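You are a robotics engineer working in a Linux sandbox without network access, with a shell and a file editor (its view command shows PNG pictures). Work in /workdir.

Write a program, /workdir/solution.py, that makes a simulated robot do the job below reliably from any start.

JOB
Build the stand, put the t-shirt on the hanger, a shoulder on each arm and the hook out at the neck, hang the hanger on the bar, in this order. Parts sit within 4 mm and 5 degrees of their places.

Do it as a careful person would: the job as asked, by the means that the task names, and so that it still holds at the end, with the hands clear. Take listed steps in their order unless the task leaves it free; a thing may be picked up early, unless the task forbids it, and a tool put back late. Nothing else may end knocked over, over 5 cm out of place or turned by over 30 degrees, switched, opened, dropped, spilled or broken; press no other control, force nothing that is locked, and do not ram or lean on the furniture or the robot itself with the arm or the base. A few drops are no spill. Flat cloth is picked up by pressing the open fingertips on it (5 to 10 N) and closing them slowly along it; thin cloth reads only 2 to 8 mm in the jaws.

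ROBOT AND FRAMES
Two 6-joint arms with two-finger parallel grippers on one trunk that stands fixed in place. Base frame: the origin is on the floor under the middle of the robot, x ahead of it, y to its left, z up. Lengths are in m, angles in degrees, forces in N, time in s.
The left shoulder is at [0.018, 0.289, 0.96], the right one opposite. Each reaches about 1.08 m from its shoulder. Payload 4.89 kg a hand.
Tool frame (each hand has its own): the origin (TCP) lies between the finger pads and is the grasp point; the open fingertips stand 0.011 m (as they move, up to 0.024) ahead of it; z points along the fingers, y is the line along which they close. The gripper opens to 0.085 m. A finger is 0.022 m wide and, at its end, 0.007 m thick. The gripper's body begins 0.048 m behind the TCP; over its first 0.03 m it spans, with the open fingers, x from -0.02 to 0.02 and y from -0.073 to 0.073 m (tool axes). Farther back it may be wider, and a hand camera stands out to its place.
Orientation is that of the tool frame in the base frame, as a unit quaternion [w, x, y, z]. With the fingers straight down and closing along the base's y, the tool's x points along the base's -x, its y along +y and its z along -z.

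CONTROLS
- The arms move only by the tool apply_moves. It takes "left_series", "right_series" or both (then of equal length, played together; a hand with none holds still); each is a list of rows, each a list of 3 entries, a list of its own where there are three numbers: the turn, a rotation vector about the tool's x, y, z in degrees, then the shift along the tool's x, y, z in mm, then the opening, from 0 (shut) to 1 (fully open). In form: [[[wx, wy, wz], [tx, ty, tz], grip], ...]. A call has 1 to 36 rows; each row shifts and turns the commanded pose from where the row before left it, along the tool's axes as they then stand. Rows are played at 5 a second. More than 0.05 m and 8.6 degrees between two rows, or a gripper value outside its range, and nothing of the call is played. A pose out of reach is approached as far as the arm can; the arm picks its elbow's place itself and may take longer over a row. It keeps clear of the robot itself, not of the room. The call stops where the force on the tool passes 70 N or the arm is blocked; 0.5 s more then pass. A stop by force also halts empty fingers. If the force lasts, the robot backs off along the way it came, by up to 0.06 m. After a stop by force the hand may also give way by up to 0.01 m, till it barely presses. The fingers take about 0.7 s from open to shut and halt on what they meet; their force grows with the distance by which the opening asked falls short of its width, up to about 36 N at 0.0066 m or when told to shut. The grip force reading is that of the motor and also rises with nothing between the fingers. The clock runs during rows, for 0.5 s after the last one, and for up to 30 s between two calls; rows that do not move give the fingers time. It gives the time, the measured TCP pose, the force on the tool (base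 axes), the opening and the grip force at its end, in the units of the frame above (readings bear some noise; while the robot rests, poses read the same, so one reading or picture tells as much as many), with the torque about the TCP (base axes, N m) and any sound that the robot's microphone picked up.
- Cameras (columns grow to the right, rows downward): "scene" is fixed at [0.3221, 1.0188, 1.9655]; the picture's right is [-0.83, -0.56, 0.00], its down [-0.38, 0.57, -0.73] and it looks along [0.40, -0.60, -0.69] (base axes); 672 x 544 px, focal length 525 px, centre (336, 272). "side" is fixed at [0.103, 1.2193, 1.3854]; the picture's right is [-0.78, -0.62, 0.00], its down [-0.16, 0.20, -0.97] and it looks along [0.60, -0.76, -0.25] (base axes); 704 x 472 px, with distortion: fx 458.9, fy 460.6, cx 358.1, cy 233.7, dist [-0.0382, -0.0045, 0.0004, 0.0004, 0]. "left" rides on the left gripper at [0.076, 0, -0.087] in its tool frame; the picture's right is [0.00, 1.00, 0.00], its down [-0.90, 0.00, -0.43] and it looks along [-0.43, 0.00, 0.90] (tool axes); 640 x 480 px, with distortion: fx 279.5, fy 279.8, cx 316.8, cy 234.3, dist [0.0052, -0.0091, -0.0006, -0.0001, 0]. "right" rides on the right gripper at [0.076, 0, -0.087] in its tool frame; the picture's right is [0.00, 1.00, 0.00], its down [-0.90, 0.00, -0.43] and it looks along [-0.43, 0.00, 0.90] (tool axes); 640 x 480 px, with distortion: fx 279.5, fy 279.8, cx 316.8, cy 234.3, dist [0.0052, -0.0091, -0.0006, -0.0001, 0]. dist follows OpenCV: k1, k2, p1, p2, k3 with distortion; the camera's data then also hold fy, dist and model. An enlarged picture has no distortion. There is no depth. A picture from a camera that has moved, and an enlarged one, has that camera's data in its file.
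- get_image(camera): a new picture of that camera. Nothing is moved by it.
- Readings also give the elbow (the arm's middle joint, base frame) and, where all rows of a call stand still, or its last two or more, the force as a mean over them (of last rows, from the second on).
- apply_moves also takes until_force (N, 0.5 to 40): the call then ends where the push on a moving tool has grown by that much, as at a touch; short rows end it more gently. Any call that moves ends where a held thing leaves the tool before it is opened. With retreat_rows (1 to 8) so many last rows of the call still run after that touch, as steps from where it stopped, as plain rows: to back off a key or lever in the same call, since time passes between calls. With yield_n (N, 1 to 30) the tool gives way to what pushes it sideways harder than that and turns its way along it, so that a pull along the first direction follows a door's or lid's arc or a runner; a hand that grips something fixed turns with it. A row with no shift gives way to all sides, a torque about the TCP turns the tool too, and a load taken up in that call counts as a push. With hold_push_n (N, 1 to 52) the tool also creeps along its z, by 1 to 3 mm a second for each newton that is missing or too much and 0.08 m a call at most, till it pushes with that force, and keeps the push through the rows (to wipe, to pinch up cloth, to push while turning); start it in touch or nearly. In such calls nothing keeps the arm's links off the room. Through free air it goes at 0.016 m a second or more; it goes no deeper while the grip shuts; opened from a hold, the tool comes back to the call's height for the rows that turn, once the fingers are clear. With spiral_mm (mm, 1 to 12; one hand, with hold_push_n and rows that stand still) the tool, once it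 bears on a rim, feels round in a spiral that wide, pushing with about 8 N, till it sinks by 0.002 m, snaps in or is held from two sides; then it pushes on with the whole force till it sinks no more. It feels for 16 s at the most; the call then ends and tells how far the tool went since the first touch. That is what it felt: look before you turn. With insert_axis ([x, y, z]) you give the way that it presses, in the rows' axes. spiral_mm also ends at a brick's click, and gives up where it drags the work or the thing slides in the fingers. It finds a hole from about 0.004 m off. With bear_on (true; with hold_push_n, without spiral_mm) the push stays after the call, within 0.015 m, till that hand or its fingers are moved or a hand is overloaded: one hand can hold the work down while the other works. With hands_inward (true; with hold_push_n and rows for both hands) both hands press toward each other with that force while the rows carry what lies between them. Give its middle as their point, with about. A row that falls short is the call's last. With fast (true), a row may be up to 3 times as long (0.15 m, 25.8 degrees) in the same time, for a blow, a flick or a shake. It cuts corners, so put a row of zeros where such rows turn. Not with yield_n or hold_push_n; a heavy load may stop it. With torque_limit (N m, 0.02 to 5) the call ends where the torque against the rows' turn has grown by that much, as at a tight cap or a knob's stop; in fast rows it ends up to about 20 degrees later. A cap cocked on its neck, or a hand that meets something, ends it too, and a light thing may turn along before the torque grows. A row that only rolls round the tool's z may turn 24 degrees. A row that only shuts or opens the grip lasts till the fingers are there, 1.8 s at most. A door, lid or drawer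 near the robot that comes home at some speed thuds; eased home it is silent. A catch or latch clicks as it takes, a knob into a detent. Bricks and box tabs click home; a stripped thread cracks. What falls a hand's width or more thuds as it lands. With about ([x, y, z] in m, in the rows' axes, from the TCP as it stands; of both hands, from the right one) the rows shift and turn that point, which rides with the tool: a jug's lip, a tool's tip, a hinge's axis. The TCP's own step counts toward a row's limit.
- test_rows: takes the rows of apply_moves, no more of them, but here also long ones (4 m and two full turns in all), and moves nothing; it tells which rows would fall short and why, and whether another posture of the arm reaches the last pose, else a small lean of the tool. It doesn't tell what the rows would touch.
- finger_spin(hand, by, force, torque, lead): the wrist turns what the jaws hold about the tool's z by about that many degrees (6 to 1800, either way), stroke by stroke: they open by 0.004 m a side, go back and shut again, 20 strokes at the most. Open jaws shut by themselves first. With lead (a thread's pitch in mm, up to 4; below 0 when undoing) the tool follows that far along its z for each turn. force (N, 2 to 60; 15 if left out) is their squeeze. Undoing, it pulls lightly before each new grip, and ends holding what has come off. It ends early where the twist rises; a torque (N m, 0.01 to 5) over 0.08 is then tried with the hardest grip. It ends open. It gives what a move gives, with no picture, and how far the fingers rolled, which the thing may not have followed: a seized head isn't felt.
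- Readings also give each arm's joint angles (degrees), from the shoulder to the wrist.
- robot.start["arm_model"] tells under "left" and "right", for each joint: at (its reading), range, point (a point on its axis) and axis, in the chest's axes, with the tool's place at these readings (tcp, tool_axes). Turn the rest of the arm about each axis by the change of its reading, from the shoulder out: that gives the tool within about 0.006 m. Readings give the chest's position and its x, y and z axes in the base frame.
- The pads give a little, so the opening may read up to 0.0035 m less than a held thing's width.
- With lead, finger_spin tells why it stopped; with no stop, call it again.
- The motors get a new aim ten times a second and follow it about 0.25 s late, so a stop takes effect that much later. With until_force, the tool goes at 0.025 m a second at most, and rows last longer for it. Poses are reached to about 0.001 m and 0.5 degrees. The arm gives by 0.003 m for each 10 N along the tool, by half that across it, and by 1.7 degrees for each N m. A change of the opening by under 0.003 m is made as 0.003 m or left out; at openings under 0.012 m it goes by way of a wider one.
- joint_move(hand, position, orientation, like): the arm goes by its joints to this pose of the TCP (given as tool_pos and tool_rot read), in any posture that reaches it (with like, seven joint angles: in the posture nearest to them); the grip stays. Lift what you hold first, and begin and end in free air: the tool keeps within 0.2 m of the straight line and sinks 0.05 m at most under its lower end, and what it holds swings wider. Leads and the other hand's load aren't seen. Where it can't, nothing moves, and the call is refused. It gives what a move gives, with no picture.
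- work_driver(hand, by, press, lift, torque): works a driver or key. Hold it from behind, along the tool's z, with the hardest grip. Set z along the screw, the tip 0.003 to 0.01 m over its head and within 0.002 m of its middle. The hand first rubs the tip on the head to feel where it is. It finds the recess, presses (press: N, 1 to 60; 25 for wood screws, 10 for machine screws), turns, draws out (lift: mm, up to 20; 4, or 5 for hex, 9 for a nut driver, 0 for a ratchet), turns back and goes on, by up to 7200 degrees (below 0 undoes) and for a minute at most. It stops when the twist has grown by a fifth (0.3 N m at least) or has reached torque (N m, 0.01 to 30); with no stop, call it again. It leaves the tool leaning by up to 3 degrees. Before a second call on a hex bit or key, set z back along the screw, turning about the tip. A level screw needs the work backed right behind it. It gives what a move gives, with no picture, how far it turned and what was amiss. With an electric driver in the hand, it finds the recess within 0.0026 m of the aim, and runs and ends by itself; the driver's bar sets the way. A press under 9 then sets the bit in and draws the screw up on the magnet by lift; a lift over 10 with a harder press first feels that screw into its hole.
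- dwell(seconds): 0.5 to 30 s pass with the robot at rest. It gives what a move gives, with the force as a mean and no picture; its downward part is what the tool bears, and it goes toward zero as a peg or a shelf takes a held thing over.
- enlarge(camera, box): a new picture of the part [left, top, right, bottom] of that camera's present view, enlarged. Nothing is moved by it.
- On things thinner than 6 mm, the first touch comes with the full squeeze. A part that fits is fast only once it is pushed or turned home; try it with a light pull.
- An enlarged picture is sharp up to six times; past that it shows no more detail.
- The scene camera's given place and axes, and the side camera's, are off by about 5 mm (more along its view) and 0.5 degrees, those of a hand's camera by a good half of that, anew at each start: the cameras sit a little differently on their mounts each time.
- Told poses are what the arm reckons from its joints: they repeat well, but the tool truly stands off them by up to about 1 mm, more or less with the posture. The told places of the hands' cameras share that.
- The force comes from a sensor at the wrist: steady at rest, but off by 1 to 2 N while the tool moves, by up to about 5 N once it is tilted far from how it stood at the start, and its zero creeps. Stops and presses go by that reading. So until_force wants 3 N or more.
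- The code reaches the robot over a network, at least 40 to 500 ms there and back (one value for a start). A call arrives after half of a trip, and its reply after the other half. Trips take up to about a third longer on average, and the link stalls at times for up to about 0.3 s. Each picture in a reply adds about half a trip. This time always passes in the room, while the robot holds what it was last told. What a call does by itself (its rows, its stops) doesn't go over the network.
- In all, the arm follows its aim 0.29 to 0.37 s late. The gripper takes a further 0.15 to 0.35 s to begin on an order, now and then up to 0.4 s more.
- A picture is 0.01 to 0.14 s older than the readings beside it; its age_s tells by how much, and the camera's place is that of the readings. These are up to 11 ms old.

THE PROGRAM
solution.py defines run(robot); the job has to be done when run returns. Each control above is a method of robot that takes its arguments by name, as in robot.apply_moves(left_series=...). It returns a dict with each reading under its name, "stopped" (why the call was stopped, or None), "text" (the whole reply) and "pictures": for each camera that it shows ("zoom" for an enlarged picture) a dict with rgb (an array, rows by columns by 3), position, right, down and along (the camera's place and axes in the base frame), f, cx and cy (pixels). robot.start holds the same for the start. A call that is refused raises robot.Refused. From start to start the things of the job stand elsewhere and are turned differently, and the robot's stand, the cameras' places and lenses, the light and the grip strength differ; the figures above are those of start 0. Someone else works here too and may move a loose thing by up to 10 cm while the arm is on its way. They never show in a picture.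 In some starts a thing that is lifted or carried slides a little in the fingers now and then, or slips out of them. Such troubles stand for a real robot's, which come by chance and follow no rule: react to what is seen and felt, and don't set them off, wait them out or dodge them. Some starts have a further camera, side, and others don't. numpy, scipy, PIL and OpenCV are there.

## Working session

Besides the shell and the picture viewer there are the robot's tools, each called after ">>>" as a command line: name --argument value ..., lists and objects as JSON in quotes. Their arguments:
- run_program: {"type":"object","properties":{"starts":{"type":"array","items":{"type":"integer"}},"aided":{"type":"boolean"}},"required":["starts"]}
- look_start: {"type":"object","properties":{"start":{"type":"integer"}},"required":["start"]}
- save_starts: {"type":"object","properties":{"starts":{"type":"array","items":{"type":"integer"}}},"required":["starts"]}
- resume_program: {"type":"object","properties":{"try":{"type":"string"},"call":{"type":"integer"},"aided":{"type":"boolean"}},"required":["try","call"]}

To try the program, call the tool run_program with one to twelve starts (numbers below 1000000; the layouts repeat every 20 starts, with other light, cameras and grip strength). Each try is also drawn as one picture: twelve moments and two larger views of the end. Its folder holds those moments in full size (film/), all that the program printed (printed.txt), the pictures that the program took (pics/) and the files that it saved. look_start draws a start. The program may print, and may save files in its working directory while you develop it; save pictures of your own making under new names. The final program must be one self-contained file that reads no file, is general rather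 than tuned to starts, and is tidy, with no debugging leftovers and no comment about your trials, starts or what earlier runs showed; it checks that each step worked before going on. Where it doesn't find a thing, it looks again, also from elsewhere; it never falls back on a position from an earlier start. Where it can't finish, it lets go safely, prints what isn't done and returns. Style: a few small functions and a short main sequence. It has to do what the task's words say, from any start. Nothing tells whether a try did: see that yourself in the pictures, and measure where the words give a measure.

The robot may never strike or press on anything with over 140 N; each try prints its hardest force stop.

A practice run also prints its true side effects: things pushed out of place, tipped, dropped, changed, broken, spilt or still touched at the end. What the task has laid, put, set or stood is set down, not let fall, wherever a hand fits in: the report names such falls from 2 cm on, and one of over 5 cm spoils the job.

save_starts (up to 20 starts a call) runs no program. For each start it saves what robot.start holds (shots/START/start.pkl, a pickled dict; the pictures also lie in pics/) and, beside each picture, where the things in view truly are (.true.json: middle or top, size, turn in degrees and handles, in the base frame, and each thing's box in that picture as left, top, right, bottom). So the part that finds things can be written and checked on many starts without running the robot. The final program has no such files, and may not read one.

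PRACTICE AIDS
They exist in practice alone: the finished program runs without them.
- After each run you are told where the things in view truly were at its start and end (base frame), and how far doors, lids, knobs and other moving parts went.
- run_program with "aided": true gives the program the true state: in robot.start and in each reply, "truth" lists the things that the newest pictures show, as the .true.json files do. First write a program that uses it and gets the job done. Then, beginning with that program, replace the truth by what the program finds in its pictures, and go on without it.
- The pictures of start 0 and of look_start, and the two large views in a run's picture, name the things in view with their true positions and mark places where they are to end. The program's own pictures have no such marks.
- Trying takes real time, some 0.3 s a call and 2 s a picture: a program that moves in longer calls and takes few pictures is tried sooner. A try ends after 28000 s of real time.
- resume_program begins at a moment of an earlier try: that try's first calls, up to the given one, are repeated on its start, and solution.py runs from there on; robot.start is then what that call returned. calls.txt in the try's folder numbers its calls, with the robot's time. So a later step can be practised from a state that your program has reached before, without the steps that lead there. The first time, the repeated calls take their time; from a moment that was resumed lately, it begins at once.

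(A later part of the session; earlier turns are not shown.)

>>> run_program --starts '[20,26,33,41,54,59,107,208]' --aided true

```text
start 20: the program ran to its end; ended at 722 s after 242 calls; force stops 0; side effects: none; picture: runs/018_start20/film.png
truly, at the start (base frame, m): rail base middle [0.857, 0.092, 0.751], turned -95.0 degrees; steel tube middle [0.738, -0.258, 0.746], turned -75.0 degrees; steel tube middle [0.761, -0.339, 0.746], turned -75.0 degrees; tube joiner middle [0.641, -0.144, 0.758], turned 121.0 degrees; side hook middle [0.751, 0.409, 0.731], turned 107.0 degrees; post head middle [0.58, 0.334, 0.756], turned -23.0 degrees; steel tube middle [0.75, -0.299, 0.746], turned -75.0 degrees; steel tube middle [0.772, -0.38, 0.746], turned -75.0 degrees; tube joiner middle [0.595, -0.09, 0.758], turned 6.0 degrees; side hook middle [0.598, 0.137, 0.731], turned -121.0 degrees; post head middle [0.575, 0.261, 0.756], turned 61.0 degrees; top bar middle [0.783, -0.42, 0.746], turned 15.0 degrees; end knob middle [0.626, 0.056, 0.732], turned 62.0 degrees; end knob middle [0.639, 0.269, 0.732], turned 76.0 degrees; t-shirt middle [0.629, 0.54, 0.755], its own corners (two of the hem, then the upper outer ends) [[0.596, 0.523, 0.734], [0.562, 0.552, 0.721], [0.607, 0.495, 0.721], [0.542, 0.607, 0.721]], the middle of its top edge [0.671, 0.555, 0.722], 15% lying open; hanger middle [0.955, 0.56, 0.742], turned -83.0 degrees
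truly, at the end (base frame, m): rail base middle [0.856, 0.096, 0.751], turned -96.0 degrees; steel tube middle [0.876, 0.297, 0.9], turned 30.0 degrees; steel tube middle [0.878, 0.31, 1.24], turned -10.0 degrees; tube joiner middle [0.842, -0.103, 1.07], turned 108.0 degrees; side hook middle [0.751, 0.409, 0.731], turned 107.0 degrees; post head middle [1.03, -0.334, 0.732], turned 116.0 degrees; steel tube middle [0.838, -0.103, 0.9], turned -62.0 degrees; steel tube middle [0.854, -0.101, 1.24], turned -83.0 degrees; tube joiner middle [0.877, 0.301, 1.07], turned 35.0 degrees; side hook middle [0.598, 0.137, 0.731], turned -121.0 degrees; post head middle [0.879, 0.32, 1.409], turned 101.0 degrees; top bar middle [0.784, -0.419, 0.746], turned 15.0 degrees; end knob middle [0.626, 0.056, 0.732], turned 62.0 degrees; end knob middle [0.634, 0.263, 0.732], turned 139.0 degrees; t-shirt middle [0.629, 0.54, 0.755], its own corners (two of the hem, then the upper outer ends) [[0.596, 0.523, 0.734], [0.562, 0.552, 0.721], [0.607, 0.495, 0.721], [0.542, 0.607, 0.721]], the middle of its top edge [0.671, 0.555, 0.722], 15% lying open; hanger middle [0.955, 0.56, 0.742], turned -83.0 degrees

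start 26: the program crashed; ended at 696 s after 212 calls; force stops 0; side effects: cr head2 is still touched; picture: runs/018_start26/film.png
truly, at the start (base frame, m): rail base middle [0.947, -0.068, 0.751], turned -85.0 degrees; steel tube middle [0.824, -0.35, 0.746], turned -92.0 degrees; steel tube middle [0.82, -0.433, 0.746], turned -92.0 degrees; tube joiner middle [0.763, -0.196, 0.758], turned 134.0 degrees; side hook middle [0.676, 0.257, 0.731], turned -161.0 degrees; post head middle [0.666, -0.204, 0.756], turned 33.0 degrees; steel tube middle [0.822, -0.391, 0.746], turned -92.0 degrees; steel tube middle [0.819, -0.475, 0.746], turned -92.0 degrees; tube joiner middle [0.695, -0.109, 0.758], turned 95.0 degrees; side hook middle [0.73, 0.014, 0.731], turned -164.0 degrees; post head middle [0.61, 0.024, 0.756], turned 55.0 degrees; top bar middle [0.817, -0.517, 0.746], turned -2.0 degrees; end knob middle [0.83, 0.294, 0.732], turned 112.0 degrees; end knob middle [0.679, 0.164, 0.732], turned -95.0 degrees; t-shirt middle [0.729, 0.39, 0.755], its own corners (two of the hem, then the upper outer ends) [[0.696, 0.373, 0.734], [0.662, 0.402, 0.721], [0.707, 0.345, 0.721], [0.642, 0.457, 0.721]], the middle of its top edge [0.771, 0.405, 0.722], 15% lying open; hanger middle [1.007, 0.406, 0.742], turned -90.0 degrees
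truly, at the end (base frame, m): rail base middle [0.949, -0.065, 0.751], turned -85.0 degrees; steel tube middle [0.934, 0.133, 0.9], turned 16.0 degrees; steel tube middle [0.948, 0.125, 1.24], turned -29.0 degrees; tube joiner middle [1.06, -0.189, 0.732], turned 99.0 degrees; side hook middle [0.676, 0.257, 0.731], turned -161.0 degrees; post head middle [0.791, 0.485, 0.732], turned -14.0 degrees; steel tube middle [1.105, -0.158, 0.735], turned -81.0 degrees; steel tube middle [1.08, 0.076, 0.735], turned -85.0 degrees; tube joiner middle [0.937, 0.131, 1.07], turned 95.0 degrees; side hook middle [0.73, 0.014, 0.731], turned -164.0 degrees; post head middle [0.66, -0.001, 1.142], turned 73.0 degrees; top bar middle [0.817, -0.517, 0.746], turned -2.0 degrees; end knob middle [0.83, 0.294, 0.732], turned 112.0 degrees; end knob middle [0.679, 0.164, 0.732], turned -95.0 degrees; t-shirt middle [0.73, 0.391, 0.754], its own corners (two of the hem, then the upper outer ends) [[0.696, 0.373, 0.734], [0.662, 0.402, 0.721], [0.707, 0.345, 0.721], [0.642, 0.457, 0.721]], the middle of its top edge [0.769, 0.406, 0.722], 15% lying open; hanger middle [1.007, 0.406, 0.742], turned -90.0 degrees
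Traceback (most recent call last):
  File "solution.py", line 529, in run
    for h,i in zip(HANDS,pair('post head')[::-1]): small('post head',h,i)
                                                   ~~~~~^^^^^^^^^^^^^^^^^
  File "solution.py", line 524, in small
    grown(h,put(rig,h,G,a,top[h],kind,h,(12,30,45),off())); park(rig,h)
            ~~~^^^^^^^^^^^^^^^^^^^^^^^^^^^^^^^^^^^^^^^^^^
  File "solution.py", line 450, in put
    travel(rig,hand,shifted(T,0.03*Z)); rig.go(hand,shifted(T,0.006*Z),step=0.015)
    ~~~~~~^^^^^^^^^^^^^^^^^^^^^^^^^^^^
  File "solution.py", line 368, in travel
    raise Failed(f'the {hand} hand cannot reach {goal[:3, 3].round(2)}')
<run_path>.Failed: the right hand cannot reach [0.95 0.14 1.45]

start 33: the program crashed; ended at 659 s after 226 calls; force stops 0; side effects: cr head2 on the floor; cr head1 is still touched; picture: runs/018_start33/film.png
truly, at the start (base frame, m): rail base middle [0.927, -0.067, 0.751], turned -91.0 degrees; steel tube middle [0.936, -0.385, 0.746], turned -106.0 degrees; steel tube middle [0.913, -0.466, 0.746], turned -106.0 degrees; tube joiner middle [0.685, -0.362, 0.758], turned -106.0 degrees; side hook middle [0.693, 0.154, 0.731], turned 17.0 degrees; post head middle [0.763, 0.026, 0.756], turned 8.0 degrees; steel tube middle [0.925, -0.425, 0.746], turned -106.0 degrees; steel tube middle [0.902, -0.506, 0.746], turned -106.0 degrees; tube joiner middle [0.672, -0.178, 0.758], turned -143.0 degrees; side hook middle [0.675, -0.056, 0.731], turned -11.0 degrees; post head middle [0.659, -0.288, 0.756], turned 102.0 degrees; top bar middle [0.89, -0.546, 0.746], turned -16.0 degrees; end knob middle [0.594, -0.068, 0.732], turned 83.0 degrees; end knob middle [0.696, -0.113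, 0.732], turned 77.0 degrees; t-shirt middle [0.729, 0.39, 0.755], its own corners (two of the hem, then the upper outer ends) [[0.696, 0.373, 0.734], [0.662, 0.402, 0.721], [0.707, 0.345, 0.721], [0.642, 0.457, 0.721]], the middle of its top edge [0.771, 0.405, 0.722], 15% lying open; hanger middle [0.999, 0.378, 0.742], turned -78.0 degrees
truly, at the end (base frame, m): rail base middle [0.924, -0.063, 0.751], turned -90.0 degrees; steel tube middle [0.923, 0.139, 0.9], turned 11.0 degrees; steel tube middle [0.916, 0.151, 1.24], turned -17.0 degrees; tube joiner middle [1.046, -0.212, 0.732], turned 37.0 degrees; side hook middle [0.693, 0.154, 0.731], turned 17.0 degrees; post head middle [0.659, 0.001, 1.142], turned -18.0 degrees; steel tube middle [1.111, -0.238, 0.728], turned 135.0 degrees; steel tube middle [1.223, -0.084, 0.728], turned -51.0 degrees; tube joiner middle [0.921, 0.142, 1.07], turned -118.0 degrees; side hook middle [0.675, -0.056, 0.731], turned -11.0 degrees; post head middle [0.51, 0.294, 0.012], turned 104.0 degrees; top bar middle [0.883, -0.525, 0.746], turned -16.0 degrees; end knob middle [0.594, -0.068, 0.732], turned 83.0 degrees; end knob middle [0.696, -0.113, 0.732], turned 77.0 degrees; t-shirt middle [0.729, 0.39, 0.755], its own corners (two of the hem, then the upper outer ends) [[0.696, 0.373, 0.734], [0.662, 0.402, 0.721], [0.707, 0.345, 0.721], [0.642, 0.457, 0.721]], the middle of its top edge [0.771, 0.405, 0.722], 15% lying open; hanger middle [0.999, 0.378, 0.742], turned -78.0 degrees
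Traceback (most recent call last):
  File "solution.py", line 529, in run
    for h,i in zip(HANDS,pair('post head')[::-1]): small('post head',h,i)
                                                   ~~~~~^^^^^^^^^^^^^^^^^
  File "solution.py", line 524, in small
    grown(h,put(rig,h,G,a,top[h],kind,h,(12,30,45),off())); park(rig,h)
            ~~~^^^^^^^^^^^^^^^^^^^^^^^^^^^^^^^^^^^^^^^^^^
  File "solution.py", line 450, in put
    travel(rig,hand,shifted(T,0.03*Z)); rig.go(hand,shifted(T,0.006*Z),step=0.015)
    ~~~~~~^^^^^^^^^^^^^^^^^^^^^^^^^^^^
  File "solution.py", line 368, in travel
    raise Failed(f'the {hand} hand cannot reach {goal[:3, 3].round(2)}')
<run_path>.Failed: the right hand cannot reach [ 1.11 -0.24  0.78]

start 41: the program ran to its end; ended at 642 s after 230 calls; force stops 0; side effects: none; picture: runs/018_start41/film.png
truly, at the start (base frame, m): rail base middle [0.846, -0.191, 0.751], turned -90.0 degrees; steel tube middle [0.82, -0.505, 0.746], turned -100.0 degrees; steel tube middle [0.805, -0.588, 0.746], turned -100.0 degrees; tube joiner middle [0.551, -0.188, 0.758], turned -159.0 degrees; side hook middle [0.736, 0.078, 0.731], turned 166.0 degrees; post head middle [0.603, -0.012, 0.756], turned -25.0 degrees; steel tube middle [0.812, -0.547, 0.746], turned -100.0 degrees; steel tube middle [0.797, -0.629, 0.746], turned -100.0 degrees; tube joiner middle [0.631, -0.283, 0.758], turned 46.0 degrees; side hook middle [0.606, -0.069, 0.731], turned -164.0 degrees; post head middle [0.571, -0.258, 0.756], turned 177.0 degrees; top bar middle [0.79, -0.671, 0.746], turned -10.0 degrees; end knob middle [0.754, 0.193, 0.732], turned -142.0 degrees; end knob middle [0.625, -0.143, 0.732], turned 176.0 degrees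; t-shirt middle [0.629, 0.29, 0.755], its own corners (two of the hem, then the upper outer ends) [[0.596, 0.273, 0.734], [0.562, 0.302, 0.721], [0.607, 0.245, 0.721], [0.542, 0.357, 0.721]], the middle of its top edge [0.671, 0.305, 0.722], 15% lying open; hanger middle [0.984, 0.307, 0.742], turned -97.0 degrees
truly, at the end (base frame, m): rail base middle [0.795, 0.085, 0.754], turned -110.0 degrees; steel tube middle [0.869, 0.271, 0.902], turned 14.0 degrees; steel tube middle [1.037, -0.034, 0.73], turned -99.0 degrees; tube joiner middle [0.876, 0.267, 1.073], turned 160.0 degrees; side hook middle [0.765, 0.335, 0.73], turned -161.0 degrees; post head middle [0.565, -0.016, 0.732], turned -88.0 degrees; steel tube middle [0.73, -0.104, 0.902], turned -121.0 degrees; steel tube middle [0.901, -0.571, 0.756], turned 174.0 degrees; tube joiner middle [0.93, -0.473, 0.732], turned -106.0 degrees; side hook middle [0.608, -0.044, 0.731], turned -152.0 degrees; post head middle [1.22, -0.076, 0.733], turned -103.0 degrees; top bar middle [0.8, -0.671, 0.746], turned -9.0 degrees; end knob middle [0.728, 0.339, 0.732], turned 106.0 degrees; end knob middle [0.547, -0.227, 0.732], turned 43.0 degrees; t-shirt middle [0.63, 0.292, 0.754], its own corners (two of the hem, then the upper outer ends) [[0.596, 0.273, 0.734], [0.562, 0.302, 0.721], [0.607, 0.245, 0.721], [0.542, 0.357, 0.721]], the middle of its top edge [0.671, 0.313, 0.721], 15% lying open; hanger middle [0.986, 0.313, 0.742], turned -99.0 degrees

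start 54: the program ran to its end; ended at 726 s after 226 calls; force stops 0; side effects: none; picture: runs/018_start54/film.png
truly, at the start (base frame, m): rail base middle [0.897, 0.083, 0.751], turned -93.0 degrees; steel tube middle [0.862, -0.228, 0.746], turned -97.0 degrees; steel tube middle [0.852, -0.311, 0.746], turned -97.0 degrees; tube joiner middle [0.713, -0.129, 0.758], turned -115.0 degrees; side hook middle [0.645, 0.336, 0.731], turned 156.0 degrees; post head middle [0.65, -0.045, 0.756], turned 82.0 degrees; steel tube middle [0.857, -0.27, 0.746], turned -97.0 degrees; steel tube middle [0.847, -0.353, 0.746], turned -97.0 degrees; tube joiner middle [0.672, 0.272, 0.758], turned 73.0 degrees; side hook middle [0.648, 0.171, 0.731], turned -119.0 degrees; post head middle [0.631, 0.1, 0.756], turned -7.0 degrees; top bar middle [0.842, -0.395, 0.746], turned -7.0 degrees; end knob middle [0.673, 0.008, 0.732], turned 117.0 degrees; end knob middle [0.57, 0.166, 0.732], turned -84.0 degrees; t-shirt middle [0.679, 0.54, 0.755], its own corners (two of the hem, then the upper outer ends) [[0.646, 0.523, 0.734], [0.612, 0.552, 0.721], [0.657, 0.495, 0.721], [0.592, 0.607, 0.721]], the middle of its top edge [0.721, 0.555, 0.722], 15% lying open; hanger middle [0.969, 0.581, 0.742], turned -83.0 degrees
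truly, at the end (base frame, m): rail base middle [0.895, 0.187, 0.751], turned -87.0 degrees; steel tube middle [0.885, 0.386, 0.899], turned 60.0 degrees; steel tube middle [0.857, 0.386, 0.74], turned -159.0 degrees; tube joiner middle [1.069, -0.104, 0.732], turned -3.0 degrees; side hook middle [0.645, 0.336, 0.731], turned 156.0 degrees; post head middle [0.885, 0.386, 1.068], turned 155.0 degrees; steel tube middle [1.054, 0.101, 0.734], turned -94.0 degrees; steel tube middle [1.189, 0.045, 0.745], turned -45.0 degrees; tube joiner middle [0.878, 0.444, 0.732], turned -177.0 degrees; side hook middle [0.648, 0.171, 0.731], turned -119.0 degrees; post head middle [1.308, 0.187, 0.732], turned 56.0 degrees; top bar middle [0.821, -0.398, 0.746], turned 4.0 degrees; end knob middle [0.669, 0.007, 0.732], turned -173.0 degrees; end knob middle [0.57, 0.166, 0.732], turned -84.0 degrees; t-shirt middle [0.679, 0.541, 0.753], its own corners (two of the hem, then the upper outer ends) [[0.646, 0.523, 0.734], [0.611, 0.552, 0.721], [0.657, 0.495, 0.721], [0.592, 0.607, 0.721]], the middle of its top edge [0.718, 0.555, 0.722], 15% lying open; hanger middle [0.97, 0.581, 0.742], turned -83.0 degrees

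start 59: the program crashed; ended at 528 s after 185 calls; force stops 0; side effects: cr head1 is still touched; picture: runs/018_start59/film.png
truly, at the start (base frame, m): rail base middle [0.939, -0.061, 0.751], turned -91.0 degrees; steel tube middle [0.951, -0.386, 0.746], turned -107.0 degrees; steel tube middle [0.926, -0.466, 0.746], turned -107.0 degrees; tube joiner middle [0.661, -0.293, 0.758], turned -12.0 degrees; side hook middle [0.733, 0.158, 0.731], turned -161.0 degrees; post head middle [0.722, -0.18, 0.756], turned -165.0 degrees; steel tube middle [0.939, -0.426, 0.746], turned -107.0 degrees; steel tube middle [0.914, -0.506, 0.746], turned -107.0 degrees; tube joiner middle [0.736, -0.322, 0.758], turned -112.0 degrees; side hook middle [0.725, 0.093, 0.731], turned -163.0 degrees; post head middle [0.744, -0.087, 0.756], turned -109.0 degrees; top bar middle [0.901, -0.546, 0.746], turned -17.0 degrees; end knob middle [0.614, 0.078, 0.732], turned 86.0 degrees; end knob middle [0.741, -0.034, 0.732], turned 30.0 degrees; t-shirt middle [0.729, 0.39, 0.755], its own corners (two of the hem, then the upper outer ends) [[0.696, 0.373, 0.734], [0.662, 0.402, 0.721], [0.707, 0.345, 0.721], [0.642, 0.457, 0.721]], the middle of its top edge [0.771, 0.405, 0.722], 15% lying open; hanger middle [0.985, 0.389, 0.742], turned -86.0 degrees
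truly, at the end (base frame, m): rail base middle [0.939, -0.061, 0.751], turned -91.0 degrees; steel tube middle [0.83, -0.011, 0.734], turned -15.0 degrees; steel tube middle [0.944, -0.061, 0.74], turned -173.0 degrees; tube joiner middle [0.888, 0.001, 0.732], turned -6.0 degrees; side hook middle [0.733, 0.158, 0.731], turned -161.0 degrees; post head middle [0.658, 0.001, 1.141], turned -161.0 degrees; steel tube middle [1.126, -0.066, 0.728], turned -80.0 degrees; steel tube middle [1.053, -0.547, 0.756], turned 49.0 degrees; tube joiner middle [0.977, -0.358, 0.736], turned -14.0 degrees; side hook middle [0.725, 0.093, 0.731], turned -163.0 degrees; post head middle [0.744, -0.087, 0.756], turned -109.0 degrees; top bar middle [0.908, -0.55, 0.746], turned -17.0 degrees; end knob middle [0.614, 0.078, 0.732], turned 86.0 degrees; end knob middle [0.741, -0.034, 0.732], turned 30.0 degrees; t-shirt middle [0.729, 0.39, 0.755], its own corners (two of the hem, then the upper outer ends) [[0.696, 0.373, 0.734], [0.662, 0.402, 0.721], [0.707, 0.345, 0.721], [0.642, 0.457, 0.721]], the middle of its top edge [0.771, 0.405, 0.722], 15% lying open; hanger middle [0.985, 0.389, 0.742], turned -86.0 degrees
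Traceback (most recent call last):
  File "solution.py", line 529, in run
    for h,i in zip(HANDS,pair('post head')[::-1]): small('post head',h,i)
                                                   ~~~~~^^^^^^^^^^^^^^^^^
  File "solution.py", line 524, in small
    grown(h,put(rig,h,G,a,top[h],kind,h,(12,30,45),off())); park(rig,h)
            ~~~^^^^^^^^^^^^^^^^^^^^^^^^^^^^^^^^^^^^^^^^^^
  File "solution.py", line 450, in put
    travel(rig,hand,shifted(T,0.03*Z)); rig.go(hand,shifted(T,0.006*Z),step=0.015)
    ~~~~~~^^^^^^^^^^^^^^^^^^^^^^^^^^^^
  File "solution.py", line 368, in travel
    raise Failed(f'the {hand} hand cannot reach {goal[:3, 3].round(2)}')
<run_path>.Failed: the left hand cannot reach [ 0.83 -0.01  0.79]

start 107: the program crashed; ended at 152 s after 72 calls; force stops 2, the hardest at 167 N; side effects: none; picture: runs/018_start107/film.png
truly, at the start (base frame, m): rail base middle [0.906, -0.087, 0.751], turned -91.0 degrees; steel tube middle [0.848, -0.406, 0.746], turned -72.0 degrees; steel tube middle [0.875, -0.486, 0.746], turned -72.0 degrees; tube joiner middle [0.691, -0.111, 0.758], turned 82.0 degrees; side hook middle [0.691, 0.234, 0.731], turned 100.0 degrees; post head middle [0.629, 0.164, 0.756], turned 148.0 degrees; steel tube middle [0.861, -0.446, 0.746], turned -72.0 degrees; steel tube middle [0.888, -0.525, 0.746], turned -72.0 degrees; tube joiner middle [0.634, -0.219, 0.758], turned 113.0 degrees; side hook middle [0.686, 0.077, 0.731], turned -143.0 degrees; post head middle [0.677, 0.006, 0.756], turned 97.0 degrees; top bar middle [0.901, -0.565, 0.746], turned 18.0 degrees; end knob middle [0.826, 0.212, 0.732], turned 62.0 degrees; end knob middle [0.635, -0.288, 0.732], turned -77.0 degrees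; t-shirt middle [0.729, 0.39, 0.755], its own corners (two of the hem, then the upper outer ends) [[0.696, 0.373, 0.734], [0.662, 0.402, 0.721], [0.707, 0.345, 0.721], [0.642, 0.457, 0.721]], the middle of its top edge [0.771, 0.405, 0.722], 15% lying open; hanger middle [0.991, 0.378, 0.742], turned -88.0 degrees
truly, at the end (base frame, m): rail base middle [0.914, -0.085, 0.751], turned -93.0 degrees; steel tube middle [0.927, 0.116, 0.9], turned 53.0 degrees; steel tube middle [0.875, -0.486, 0.746], turned -72.0 degrees; tube joiner middle [0.691, -0.111, 0.758], turned 82.0 degrees; side hook middle [0.691, 0.234, 0.731], turned 100.0 degrees; post head middle [0.629, 0.164, 0.756], turned 148.0 degrees; steel tube middle [0.861, -0.446, 0.746], turned -72.0 degrees; steel tube middle [0.888, -0.525, 0.746], turned -72.0 degrees; tube joiner middle [0.634, -0.219, 0.758], turned 113.0 degrees; side hook middle [0.686, 0.077, 0.731], turned -143.0 degrees; post head middle [0.647, 0.037, 0.732], turned 45.0 degrees; top bar middle [0.901, -0.565, 0.746], turned 18.0 degrees; end knob middle [0.826, 0.212, 0.732], turned 62.0 degrees; end knob middle [0.635, -0.288, 0.732], turned -77.0 degrees; t-shirt middle [0.729, 0.39, 0.755], its own corners (two of the hem, then the upper outer ends) [[0.696, 0.373, 0.734], [0.662, 0.402, 0.721], [0.707, 0.345, 0.721], [0.642, 0.457, 0.721]], the middle of its top edge [0.771, 0.405, 0.722], 15% lying open; hanger middle [0.991, 0.378, 0.742], turned -88.0 degrees
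Traceback (most recent call last):
  File "solution.py", line 526, in run
    for h in HANDS: tube(h)
                    ~~~~^^^
  File "solution.py", line 513, in tube
    grown(h,put(rig,h,G,a,top[h],kind,h,(12,30,45),off())); park(rig,h)
                                                            ~~~~^^^^^^^
  File "solution.py", line 383, in park
    travel(rig, hand, home)
    ~~~~~~^^^^^^^^^^^^^^^^^
  File "solution.py", line 370, in travel
    poses = [links(hand, q)[0] for q in route(room, joints_for(hand, rig.pose(hand)), end)]
                                        ~~~~~^^^^^^^^^^^^^^^^^^^^^^^^^^^^^^^^^^^^^^^^^^^^^
  File "solution.py", line 361, in route
    raise Failed(f'the {room.hand} arm has no free way')
<run_path>.Failed: the left arm has no free way

start 208: the program crashed; ended at 613 s after 213 calls; force stops 0; side effects: cr rest is still touched; cr head1 is still touched; picture: runs/018_start208/film.png
truly, at the start (base frame, m): rail base middle [0.899, -0.039, 0.751], turned -92.0 degrees; steel tube middle [0.849, -0.319, 0.746], turned -97.0 degrees; steel tube middle [0.839, -0.402, 0.746], turned -97.0 degrees; tube joiner middle [0.58, -0.116, 0.758], turned -146.0 degrees; side hook middle [0.777, 0.262, 0.731], turned 169.0 degrees; post head middle [0.672, -0.109, 0.756], turned -125.0 degrees; steel tube middle [0.844, -0.361, 0.746], turned -97.0 degrees; steel tube middle [0.834, -0.444, 0.746], turned -97.0 degrees; tube joiner middle [0.592, -0.259, 0.758], turned 116.0 degrees; side hook middle [0.665, 0.106, 0.731], turned -63.0 degrees; post head middle [0.643, -0.234, 0.756], turned -7.0 degrees; top bar middle [0.829, -0.486, 0.746], turned -7.0 degrees; end knob middle [0.785, 0.353, 0.732], turned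 167.0 degrees; end knob middle [0.674, 0.238, 0.732], turned -50.0 degrees; t-shirt middle [0.679, 0.44, 0.755], its own corners (two of the hem, then the upper outer ends) [[0.646, 0.423, 0.734], [0.612, 0.452, 0.721], [0.657, 0.395, 0.721], [0.592, 0.507, 0.721]], the middle of its top edge [0.721, 0.455, 0.722], 15% lying open; hanger middle [0.974, 0.439, 0.742], turned -93.0 degrees
truly, at the end (base frame, m): rail base middle [0.899, -0.038, 0.751], turned -92.0 degrees; steel tube middle [0.905, 0.162, 0.899], turned 10.0 degrees; steel tube middle [0.797, 0.408, 0.728], turned 149.0 degrees; tube joiner middle [0.836, 0.381, 0.732], turned 62.0 degrees; side hook middle [0.777, 0.262, 0.731], turned 169.0 degrees; post head middle [1.001, -0.126, 0.903], turned -137.0 degrees; steel tube middle [1.045, -0.195, 0.736], turned 144.0 degrees; steel tube middle [1.23, -0.135, 0.73], turned -46.0 degrees; tube joiner middle [1.097, -0.261, 0.732], turned 133.0 degrees; side hook middle [0.665, 0.106, 0.731], turned -63.0 degrees; post head middle [0.872, 0.448, 0.732], turned -8.0 degrees; top bar middle [0.807, -0.506, 0.746], turned -8.0 degrees; end knob middle [0.785, 0.339, 0.732], turned -120.0 degrees; end knob middle [0.672, 0.229, 0.732], turned -117.0 degrees; t-shirt middle [0.679, 0.441, 0.754], its own corners (two of the hem, then the upper outer ends) [[0.646, 0.423, 0.734], [0.612, 0.452, 0.721], [0.657, 0.395, 0.721], [0.592, 0.507, 0.721]], the middle of its top edge [0.721, 0.455, 0.722], 15% lying open; hanger middle [0.979, 0.439, 0.742], turned -94.0 degrees
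Traceback (most recent call last):
  File "solution.py", line 529, in run
    for h,i in zip(HANDS,pair('post head')[::-1]): small('post head',h,i)
                                                   ~~~~~^^^^^^^^^^^^^^^^^
  File "solution.py", line 524, in small
    grown(h,put(rig,h,G,a,top[h],kind,h,(12,30,45),off())); park(rig,h)
            ~~~^^^^^^^^^^^^^^^^^^^^^^^^^^^^^^^^^^^^^^^^^^
  File "solution.py", line 450, in put
    travel(rig,hand,shifted(T,0.03*Z)); rig.go(hand,shifted(T,0.006*Z),step=0.015)
    ~~~~~~^^^^^^^^^^^^^^^^^^^^^^^^^^^^
  File "solution.py", line 377, in travel
    raise Failed(f'the {hand} hand did not get there: {stop}')
<run_path>.Failed: the right hand did not get there: stopped in row 13 (right hand): the arm was blocked (forearm on something outside); the commanded pose is now the measured one
```

```bash
cd /workdir; cat > dev/short.py <<'EOF'
import sys,re
for l in open(sys.argv[1]).read().split('\n['):
    l=l.replace('\n',' | ')
    l=re.sub(r'^\[?\d\d:\d\d:\d\d t=','',l)
    l=re.sub(r"'size': \[[^\]]*\], ",'',l); l=re.sub(r", 'box': \[[^\]]*\]",'',l); l=re.sub(r"'name': '[^']*', ",'',l); l=l.replace("'",'').replace('np.float64','')
    print(l[:int(sys.argv[2]) if len(sys.argv)>2 else 300])
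EOF
python3 dev/short.py runs/018_start20/log.txt 900 | sed -n 2,16p
```

```text
70.3] no view right1
98.5] tube left 0.994 ((0.17), 90, 0) 0
104.3] picked None None gap 0.0157
105.8] lifted None gap 0.0157
105.8] left seat 0.8700531123764657 30
105.8] handover ease 1.1
112.6] truth at handover {centre: [0.661, -0.001, 1.188], yaw: -49.0, tilt: 180, foot_top_z: [1.021, 1.356]} expected [0.66   0.     1.1865]
116.3] taken None gap 0.0157 F [-1.3 -1.2  4.3] [ 1.3  0.2 -1.9]
126.5] over [0.8744 0.2912 0.782 ] off [-0. -0.  0.] expected [0.8743 0.2909 0.9546] truth {centre: [0.875, 0.292, 0.956], yaw: 30.0, tilt: 180, foot_top_z: [0.789, 1.124]} poseerr 0.35
147.9] sit 12: clock: 147.9 | left_tool_pos: [0.8734, 0.2907, 0.8311] | left_tool_rot: [0.555, -0.21, 0.79, 0.152] | left_force: [-1.4, 1.4, 7.1] | left_mean force: [-0.39, -0.1, 4.8] | left_torque: [0.15, -0.12, -0.12] | left_finger_gap: 0.0157 | left_grip_force: 36.1 | left_joint angles: [9.9, 64.4, 0.0, 80.8, 210.0, 127.4, 15.5] | left_elbow: [0.4361, 0.3471, 1.144] | right_tool_pos: [0.499, -0.5005, 1.119] | right_tool_rot: [0.173, 0.0, 0.985, 0.0] | right_force: [-0.2, -0.2, -0.3] | right_mean force: [-0.13, -0.26, -0.27] | right_torque: [0.06, -0.01, -0.03] | right_finger_gap: 0.0423 | right_grip_force: 0.0 | right_joint angles: [-34.2, -19.9, 0.0, 116.0, 112.7, 79.0, -32.6] | right_elbow: [-0.0561, -0.3328, 1.3599] | left joints allow a turn about the tools z of: [190.0, -160.0] | the left tool went since the first touch: [0.0008, 0.0015, -0.0004] | chest position: [-0.0003, 0.000
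147.9]    origin [0.8759 0.293  0.7301] truth {centre: [0.877, 0.293, 0.9], yaw: 28.0, tilt: 179, foot_top_z: [0.732, 1.067]}
159.1] sit 30: clock: 159.1 | left_tool_pos: [0.8725, 0.292, 0.8305] | left_tool_rot: [0.562, -0.218, 0.784, 0.151] | left_force: [-1.5, 0.1, 3.3] | left_mean force: [-0.92, -0.48, 6.58] | left_torque: [-0.01, 0.02, -0.13] | left_finger_gap: 0.0157 | left_grip_force: 35.8 | left_joint angles: [10.0, 64.9, 0.0, 80.5, 211.1, 127.9, 16.1] | left_elbow: [0.4381, 0.347, 1.1401] | right_tool_pos: [0.499, -0.5005, 1.1189] | right_tool_rot: [0.173, 0.0, 0.985, 0.0] | right_force: [-0.4, -0.3, -0.2] | right_mean force: [-0.11, -0.29, -0.2] | right_torque: [0.07, -0.01, -0.01] | right_finger_gap: 0.0423 | right_grip_force: 0.0 | right_joint angles: [-34.2, -19.9, 0.0, 116.0, 112.7, 79.0, -32.6] | right_elbow: [-0.0561, -0.3328, 1.3599] | left joints allow a turn about the tools z of: [190.0, -160.0] | the left tool went since the first touch: [-0.0007, 0.0016, -0.0004] | chest position: [-0.0003, 
159.1]    origin [0.8771 0.2938 0.7296] truth {centre: [0.876, 0.295, 0.9], yaw: 27.0, tilt: 179, foot_top_z: [0.732, 1.067]}
168.9] sit 45: clock: 168.9 | left_tool_pos: [0.8743, 0.2922, 0.8217] | left_tool_rot: [0.57, -0.227, 0.772, 0.165] | left_force: [-1.8, -0.2, -1.4] | left_mean force: [-1.07, -0.31, 10.64] | left_torque: [0.03, -0.14, -0.12] | left_finger_gap: 0.0157 | left_grip_force: 35.8 | left_joint angles: [10.6, 67.5, 0.0, 77.7, 212.2, 130.7, 15.7] | left_elbow: [0.4449, 0.3409, 1.123] | right_tool_pos: [0.4989, -0.5009, 1.1188] | right_tool_rot: [0.173, 0.0, 0.985, 0.0] | right_force: [-0.8, -0.3, -0.1] | right_mean force: [-0.15, -0.3, -0.1] | right_torque: [0.05, -0.07, -0.02] | right_finger_gap: 0.0423 | right_grip_force: 0.0 | right_joint angles: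 [-34.2, -19.9, 0.0, 116.0, 112.7, 79.0, -32.6] | right_elbow: [-0.0561, -0.3328, 1.3599] | left joints allow a turn about the tools z of: [190.0, -160.0] | the left tool went since the first touch: [0.002, 0.0002, -0.0089] | the left forearm leant on
168.9]    origin [0.8811 0.296  0.7209] truth {centre: [0.878, 0.295, 0.9], yaw: 27.0, tilt: 179, foot_top_z: [0.733, 1.068]}
```

```bash
cd /workdir && cat > dev/short.py <<'EOF'
import sys,re
for l in open(sys.argv[1]).read().split('\n['):
    l=l.replace('\n',' | ')
    l=re.sub(r'^\[?\d\d:\d\d:\d\d t=','',l)
    l=re.sub(r"'size': \[[^\]]*\], ",'',l); l=re.sub(r", 'box': \[[^\]]*\]",'',l); l=re.sub(r"'name': '[^']*', ",'',l); l=l.replace("'",'').replace('np.float64','')
    l=re.sub(r"\| ((left|right)_[a-z_ ]*|chest [a-z]*|(left|right) joints allow[^:]*): [^|]*",'',l); l=re.sub(r'clock: [\d.]* ','',l)
    l=l.replace('foot_top_z','z').replace('tool went since the first touch','went').replace('centre: ','')
    print(l[:int(sys.argv[2]) if len(sys.argv)>2 else 300])
EOF
python3 dev/short.py runs/018_start20/log.txt 330 | grep -E "over|sit|origin|released" | sed 's/ base \[.*//' | head -75
```

```text
105.8] handover ease 1.1
112.6] truth at handover {[0.661, -0.001, 1.188], yaw: -49.0, tilt: 180, z: [1.021, 1.356]} expected [0.66   0.     1.1865]
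126.5] over [0.8744 0.2912 0.782 ] off [-0. -0.  0.] expected [0.8743 0.2909 0.9546] truth {[0.875, 0.292, 0.956], yaw: 30.0, tilt: 180, z: [0.789, 1.124]} poseerr 0.35
147.9] sit 12: | the left went: [0.0008, 0.0015, -0.0004] 
147.9]    origin [0.8759 0.293  0.7301] truth {[0.877, 0.293, 0.9], yaw: 28.0, tilt: 179, z: [0.732, 1.067]}
159.1] sit 30: | the left went: [-0.0007, 0.0016, -0.0004] | stopped in row 3 (left hand): it sank and bears again, or is held from two sides; the commanded pose is now the measured one
159.1]    origin [0.8771 0.2938 0.7296] truth {[0.876, 0.295, 0.9], yaw: 27.0, tilt: 179, z: [0.732, 1.067]}
168.9] sit 45: | the left went: [0.002, 0.0002, -0.0089] | the left forearm leant on something, up to 78 N | hardest press of base, trunk or arm so far: 77 N | stops so far: 1 | stopped in row 3 (left hand): the arm was blocked (forearm on something outside); the commanded pose is now the measured one
168.9]    origin [0.8811 0.296  0.7209] truth {[0.878, 0.295, 0.9], yaw: 27.0, tilt: 179, z: [0.733, 1.068]}
172.4] released {[0.876, 0.294, 0.9], yaw: 26.0, tilt: 180, z: [0.732, 1.067]}
188.6] over [ 0.8396 -0.1072  0.782 ] off [-0.  0.  0.] expected [ 0.8394 -0.1084  0.955 ] truth {[0.84, -0.108, 0.955], yaw: -71.0, tilt: 179, z: [0.787, 1.123]} poseerr 0.34
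207.3] sit 12: | the right went: [-0.0038, 0.0068, -0.0222] | the right forearm leant on something, up to 79 N | hardest press of base, trunk or arm so far: 78 N | stops so far: 2 | stopped in row 3 (right hand): the arm was blocked (forearm on something outside); the commanded pose is now the measured one
207.3]    origin [ 0.8379 -0.1036  0.7598] truth {[0.836, -0.101, 0.928], yaw: -69.0, tilt: 179, z: [0.76, 1.096]}
211.8] sit 30: | the right went: [-0.0004, 0.0006, 0.0045] | the right forearm leant on something, up to 82 N | hardest press of base, trunk or arm so far: 81 N | stops so far: 3 | stopped in row 3 (right hand): the arm was blocked (forearm on something outside); the commanded pose is now the measured one
211.8]    origin [ 0.839  -0.1037  0.754 ] truth {[0.835, -0.1, 0.925], yaw: -69.0, tilt: 178, z: [0.757, 1.093]}
216.0] sit 45: | the right went: [-0.0008, 0.001, 0.0071] | the right forearm leant on something, up to 75 N | hardest press of base, trunk or arm so far: 81 N | stops so far: 4 | stopped in row 3 (right hand): the arm was blocked (forearm on something outside); the commanded pose is now the measured one
216.0]    origin [ 0.8397 -0.1025  0.7576] truth {[0.834, -0.099, 0.927], yaw: -70.0, tilt: 178, z: [0.759, 1.094]}
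218.7] released {[0.836, -0.104, 0.9], yaw: -66.0, tilt: 180, z: [0.732, 1.067]}
236.7] over [0.876 0.294 1.067] off [0. 0. 0.] expected [0.876  0.2935 1.1112] truth {[0.876, 0.294, 1.111], yaw: 35.0, tilt: 0, z: [1.073, 1.15]} poseerr 0.28
256.9] sit 12: | the left went: [0.0007, 0.0057, 0.0] | hardest press of base, trunk or arm so far: 81 N | stops so far: 4
256.9]    origin [0.8768 0.2988 1.0317] truth {[0.877, 0.3, 1.07], yaw: 35.0, tilt: 0, z: [1.032, 1.108]}
274.0] sit 30: | the left went: [0.0005, 0.0051, -0.0001] | hardest press of base, trunk or arm so far: 81 N | stops so far: 4
274.0]    origin [0.8771 0.3033 1.0318] truth {[0.877, 0.304, 1.07], yaw: 35.0, tilt: 1, z: [1.032, 1.108]}
291.2] sit 45: | the left went: [0.0012, -0.0001, 0.0] | hardest press of base, trunk or arm so far: 81 N | stops so far: 4
291.2]    origin [0.8781 0.303  1.0316] truth {[0.878, 0.304, 1.07], yaw: 36.0, tilt: 1, z: [1.032, 1.108]}
295.6] released {[0.876, 0.295, 1.07], yaw: 34.0, tilt: 0, z: [1.032, 1.108]}
311.0] over [ 0.836 -0.104  1.067] off [0. 0. 0.] expected [ 0.8359 -0.1039  1.1112] truth {[0.836, -0.104, 1.111], yaw: 110.0, tilt: 0, z: [1.073, 1.149]} poseerr 0.52
331.2] sit 12: | the right went: [0.0012, 0.0059, 0.0001] | hardest press of base, trunk or arm so far: 81 N | stops so far: 4
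331.2]    origin [ 0.8361 -0.0985  1.0326] truth {[0.836, -0.098, 1.07], yaw: 110.0, tilt: 0, z: [1.032, 1.108]}
348.3] sit 30: | the right went: [0.0033, -0.0008, 0.0] | hardest press of base, trunk or arm so far: 81 N | stops so far: 4
348.3]    origin [ 0.8396 -0.0991  1.0325] truth {[0.839, -0.099, 1.07], yaw: 110.0, tilt: 0, z: [1.032, 1.108]}
365.5] sit 45: | the right went: [0.0025, 0.0012, -0.0001] | hardest press of base, trunk or arm so far: 81 N | stops so far: 4
365.5]    origin [ 0.8417 -0.0981  1.0324] truth {[0.842, -0.098, 1.07], yaw: 110.0, tilt: 1, z: [1.032, 1.108]}
369.0] released {[0.836, -0.103, 1.07], yaw: 110.0, tilt: 0, z: [1.032, 1.108]}
380.1] handover ease 1.1
387.0] truth at handover {[0.662, 0.001, 1.19], yaw: -52.0, tilt: 180, z: [1.022, 1.357]} expected [0.66   0.     1.1865]
400.7] over [0.876 0.295 1.108] off [ 0. -0.  0.] expected [0.8761 0.2947 1.2812] truth {[0.877, 0.295, 1.284], yaw: -12.0, tilt: 180, z: [1.117, 1.452]} poseerr 0.27
421.1] sit 12: | the left went: [0.0057, -0.0007, 0.0] | hardest press of base, trunk or arm so far: 81 N | stops so far: 4
421.1]    origin [0.8809 0.2942 1.0698] truth {[0.882, 0.294, 1.24], yaw: -12.0, tilt: 180, z: [1.073, 1.408]}
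438.2] sit 30: | the left went: [0.0009, 0.0056, -0.0001] | hardest press of base, trunk or arm so far: 81 N | stops so far: 4
438.2]    origin [0.8819 0.2992 1.0697] truth {[0.884, 0.3, 1.24], yaw: -12.0, tilt: 179, z: [1.073, 1.408]}
455.4] sit 45: | the left went: [0.0064, -0.0012, -0.0002] | hardest press of base, trunk or arm so far: 81 N | stops so far: 4
455.4]    origin [0.8879 0.2983 1.0693] truth {[0.893, 0.299, 1.24], yaw: -10.0, tilt: 177, z: [1.072, 1.408]}
458.5] released {[0.877, 0.294, 1.24], yaw: -10.0, tilt: 180, z: [1.073, 1.408]}
473.9] over [ 0.836 -0.103  1.108] off [ 0. -0.  0.] expected [ 0.836  -0.1025  1.2812] truth {[0.836, -0.102, 1.283], yaw: -81.0, tilt: 180, z: [1.115, 1.45]} poseerr 0.41
494.3] sit 12: | the right went: [0.0055, -0.001, 0.0] | hardest press of base, trunk or arm so far: 81 N | stops so far: 4
494.3]    origin [ 0.8416 -0.1031  1.0713] truth {[0.841, -0.103, 1.24], yaw: -81.0, tilt: 180, z: [1.073, 1.408]}
511.4] sit 30: | the right went: [0.0057, -0.0017, -0.0001] | hardest press of base, trunk or arm so far: 81 N | stops so far: 4
511.4]    origin [ 0.8466 -0.1041  1.0711] truth {[0.846, -0.105, 1.24], yaw: -81.0, tilt: 179, z: [1.073, 1.408]}
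528.6] sit 45: | the right went: [0.0059, -0.0009, -0.0004] | hardest press of base, trunk or arm so far: 81 N | stops so far: 4
528.6]    origin [ 0.8518 -0.1046  1.0707] truth {[0.852, -0.106, 1.24], yaw: -82.0, tilt: 177, z: [1.072, 1.408]}
532.3] released {[0.854, -0.106, 1.24], yaw: -83.0, tilt: 176, z: [1.073, 1.408]}
546.3] handover ease 0.9508650477060041
553.1] truth at handover {[0.659, 0.001, 1.142], yaw: 47.0, tilt: 0, z: [1.106, 1.178]} expected [0.66  0.    1.142]
568.4] over [0.877 0.294 1.408] off [-0. -0.  0.] expected [0.8771 0.2938 1.4491] truth {[0.875, 0.295, 1.45], yaw: 101.0, tilt: 1, z: [1.413, 1.486]} poseerr 0.26
588.5] sit 12: | the left went: [0.0008, 0.0052, -0.0001] | hardest press of base, trunk or arm so far: 81 N | stops so far: 4
588.5]    origin [0.8761 0.2986 1.3717] truth {[0.874, 0.3, 1.408], yaw: 101.0, tilt: 1, z: [1.372, 1.445]}
605.7] sit 30: | the left went: [0.0012, 0.0055, 0.0] | hardest press of base, trunk or arm so far: 81 N | stops so far: 4
605.7]    origin [0.8776 0.3042 1.3717] truth {[0.875, 0.306, 1.409], yaw: 101.0, tilt: 1, z: [1.372, 1.445]}
622.8] sit 45: | the left went: [0.0012, 0.0055, 0.0] | hardest press of base, trunk or arm so far: 81 N | stops so far: 4
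622.8]    origin [0.8786 0.3097 1.3719] truth {[0.876, 0.311, 1.409], yaw: 101.0, tilt: 1, z: [1.372, 1.445]}
626.1] released {[0.876, 0.314, 1.409], yaw: 102.0, tilt: 2, z: [1.372, 1.445]}
636.8] handover ease 0.9508650477060041
643.3] truth at handover {[0.661, 0.0, 1.14], yaw: -48.0, tilt: 0, z: [1.104, 1.176]} expected [0.66  0.    1.142]
661.9] over [ 0.854 -0.106  1.408] off [-0. -0.  0.] expected [ 0.8538 -0.1054  1.4499] truth {[0.854, -0.105, 1.447], yaw: -92.0, tilt: 4, z: [1.41, 1.484]} poseerr 0.43
679.9] sit 12: | the right went: [0.0052, -0.0006, -0.0005] | hardest press of base, trunk or arm so far: 81 N | stops so far: 4
679.9]    origin [ 0.8578 -0.1066  1.4091] truth {[0.858, -0.106, 1.442], yaw: -92.0, tilt: 4, z: [1.405, 1.479]}
697.0] sit 30: | the right went: [0.0007, 0.0057, 0.0001] | hardest press of base, trunk or arm so far: 81 N | stops so far: 4
697.0]    origin [ 0.8582 -0.1009  1.4092] truth {[0.859, -0.1, 1.442], yaw: -92.0, tilt: 4, z: [1.405, 1.48]}
714.1] sit 45: | the right went: [0.0011, 0.0059, -0.0001] | hardest press of base, trunk or arm so far: 81 N | stops so far: 4
714.1]    origin [ 0.8592 -0.0952  1.409 ] truth {[0.86, -0.095, 1.442], yaw: -92.0, tilt: 4, z: [1.405, 1.479]}
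717.2] released {[0.879, 0.32, 1.409], yaw: 101.0, tilt: 3, z: [1.372, 1.446]}
```

```bash
cd /workdir && python3 dev/short.py runs/018_start107/log.txt 400 | tail -12; tail -8 runs/018_start107/calls.txt | cut -c1-300
```

```text
88.4] left seat 0.4015054360165789 50
88.4] handover ease 1.1
95.7] truth at handover {[0.659, 0.0, 1.186], yaw: -49.0, tilt: 180, z: [1.018, 1.353]} expected [0.66   0.     1.1865]
99.8] taken None gap 0.0156 F [ 2.  -4.2 -4.4] [2.2 1.8 1.5]
111.5] over [0.9095 0.113  0.782 ] off [-0.0014 -0.0014  0.    ] expected [0.9085 0.1122 0.9551] truth {[0.909, 0.114, 0.955], yaw: 50.0, tilt: 180, z: [0.787, 1.122]} poseerr 0.16
120.2] sit 12: | the left went: [0.001, -0.0022, -0.05] | stopped in row 3 (left hand): it sank and bears again, or is held from two sides; the commanded pose is now the measured one
120.2]    origin [0.9089 0.1103 0.7323] truth {[0.909, 0.111, 0.9], yaw: 51.0, tilt: 179, z: [0.732, 1.067]}
138.1] sit 30: | the left went: [-0.0039, 0.0022, -0.0006] 
138.1]    origin [0.9068 0.1118 0.7315] truth {[0.905, 0.115, 0.9], yaw: 55.0, tilt: 179, z: [0.732, 1.067]}
147.0] sit 45: | the left went: [0.002, -0.0006, -0.0329] | the left forearm leant on something, up to 76 N | hardest press of base, trunk or arm so far: 76 N | stops so far: 1 | stopped in row 3 (left hand): the arm was blocked (forearm on something outside); the commanded pose is now the measured one
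147.0]    origin [0.9093 0.1145 0.6989] truth {[0.908, 0.114, 0.901], yaw: 57.0, tilt: 180, z: [0.733, 1.068]}
151.2] released {[0.925, 0.114, 0.9], yaw: 53.0, tilt: 179, z: [0.732, 1.067]} base [{[0.914, -0.085, 0.751], yaw: -93.0, tilt: 0, z: [0.72, 0.782]}] | 
65 120.5 s get_image
66 138.1 s apply_moves
67 138.3 s get_image
68 147.0 s apply_moves
69 147.2 s get_image
70 149.7 s apply_moves
71 151.2 s apply_moves
72 151.5 s get_image
```

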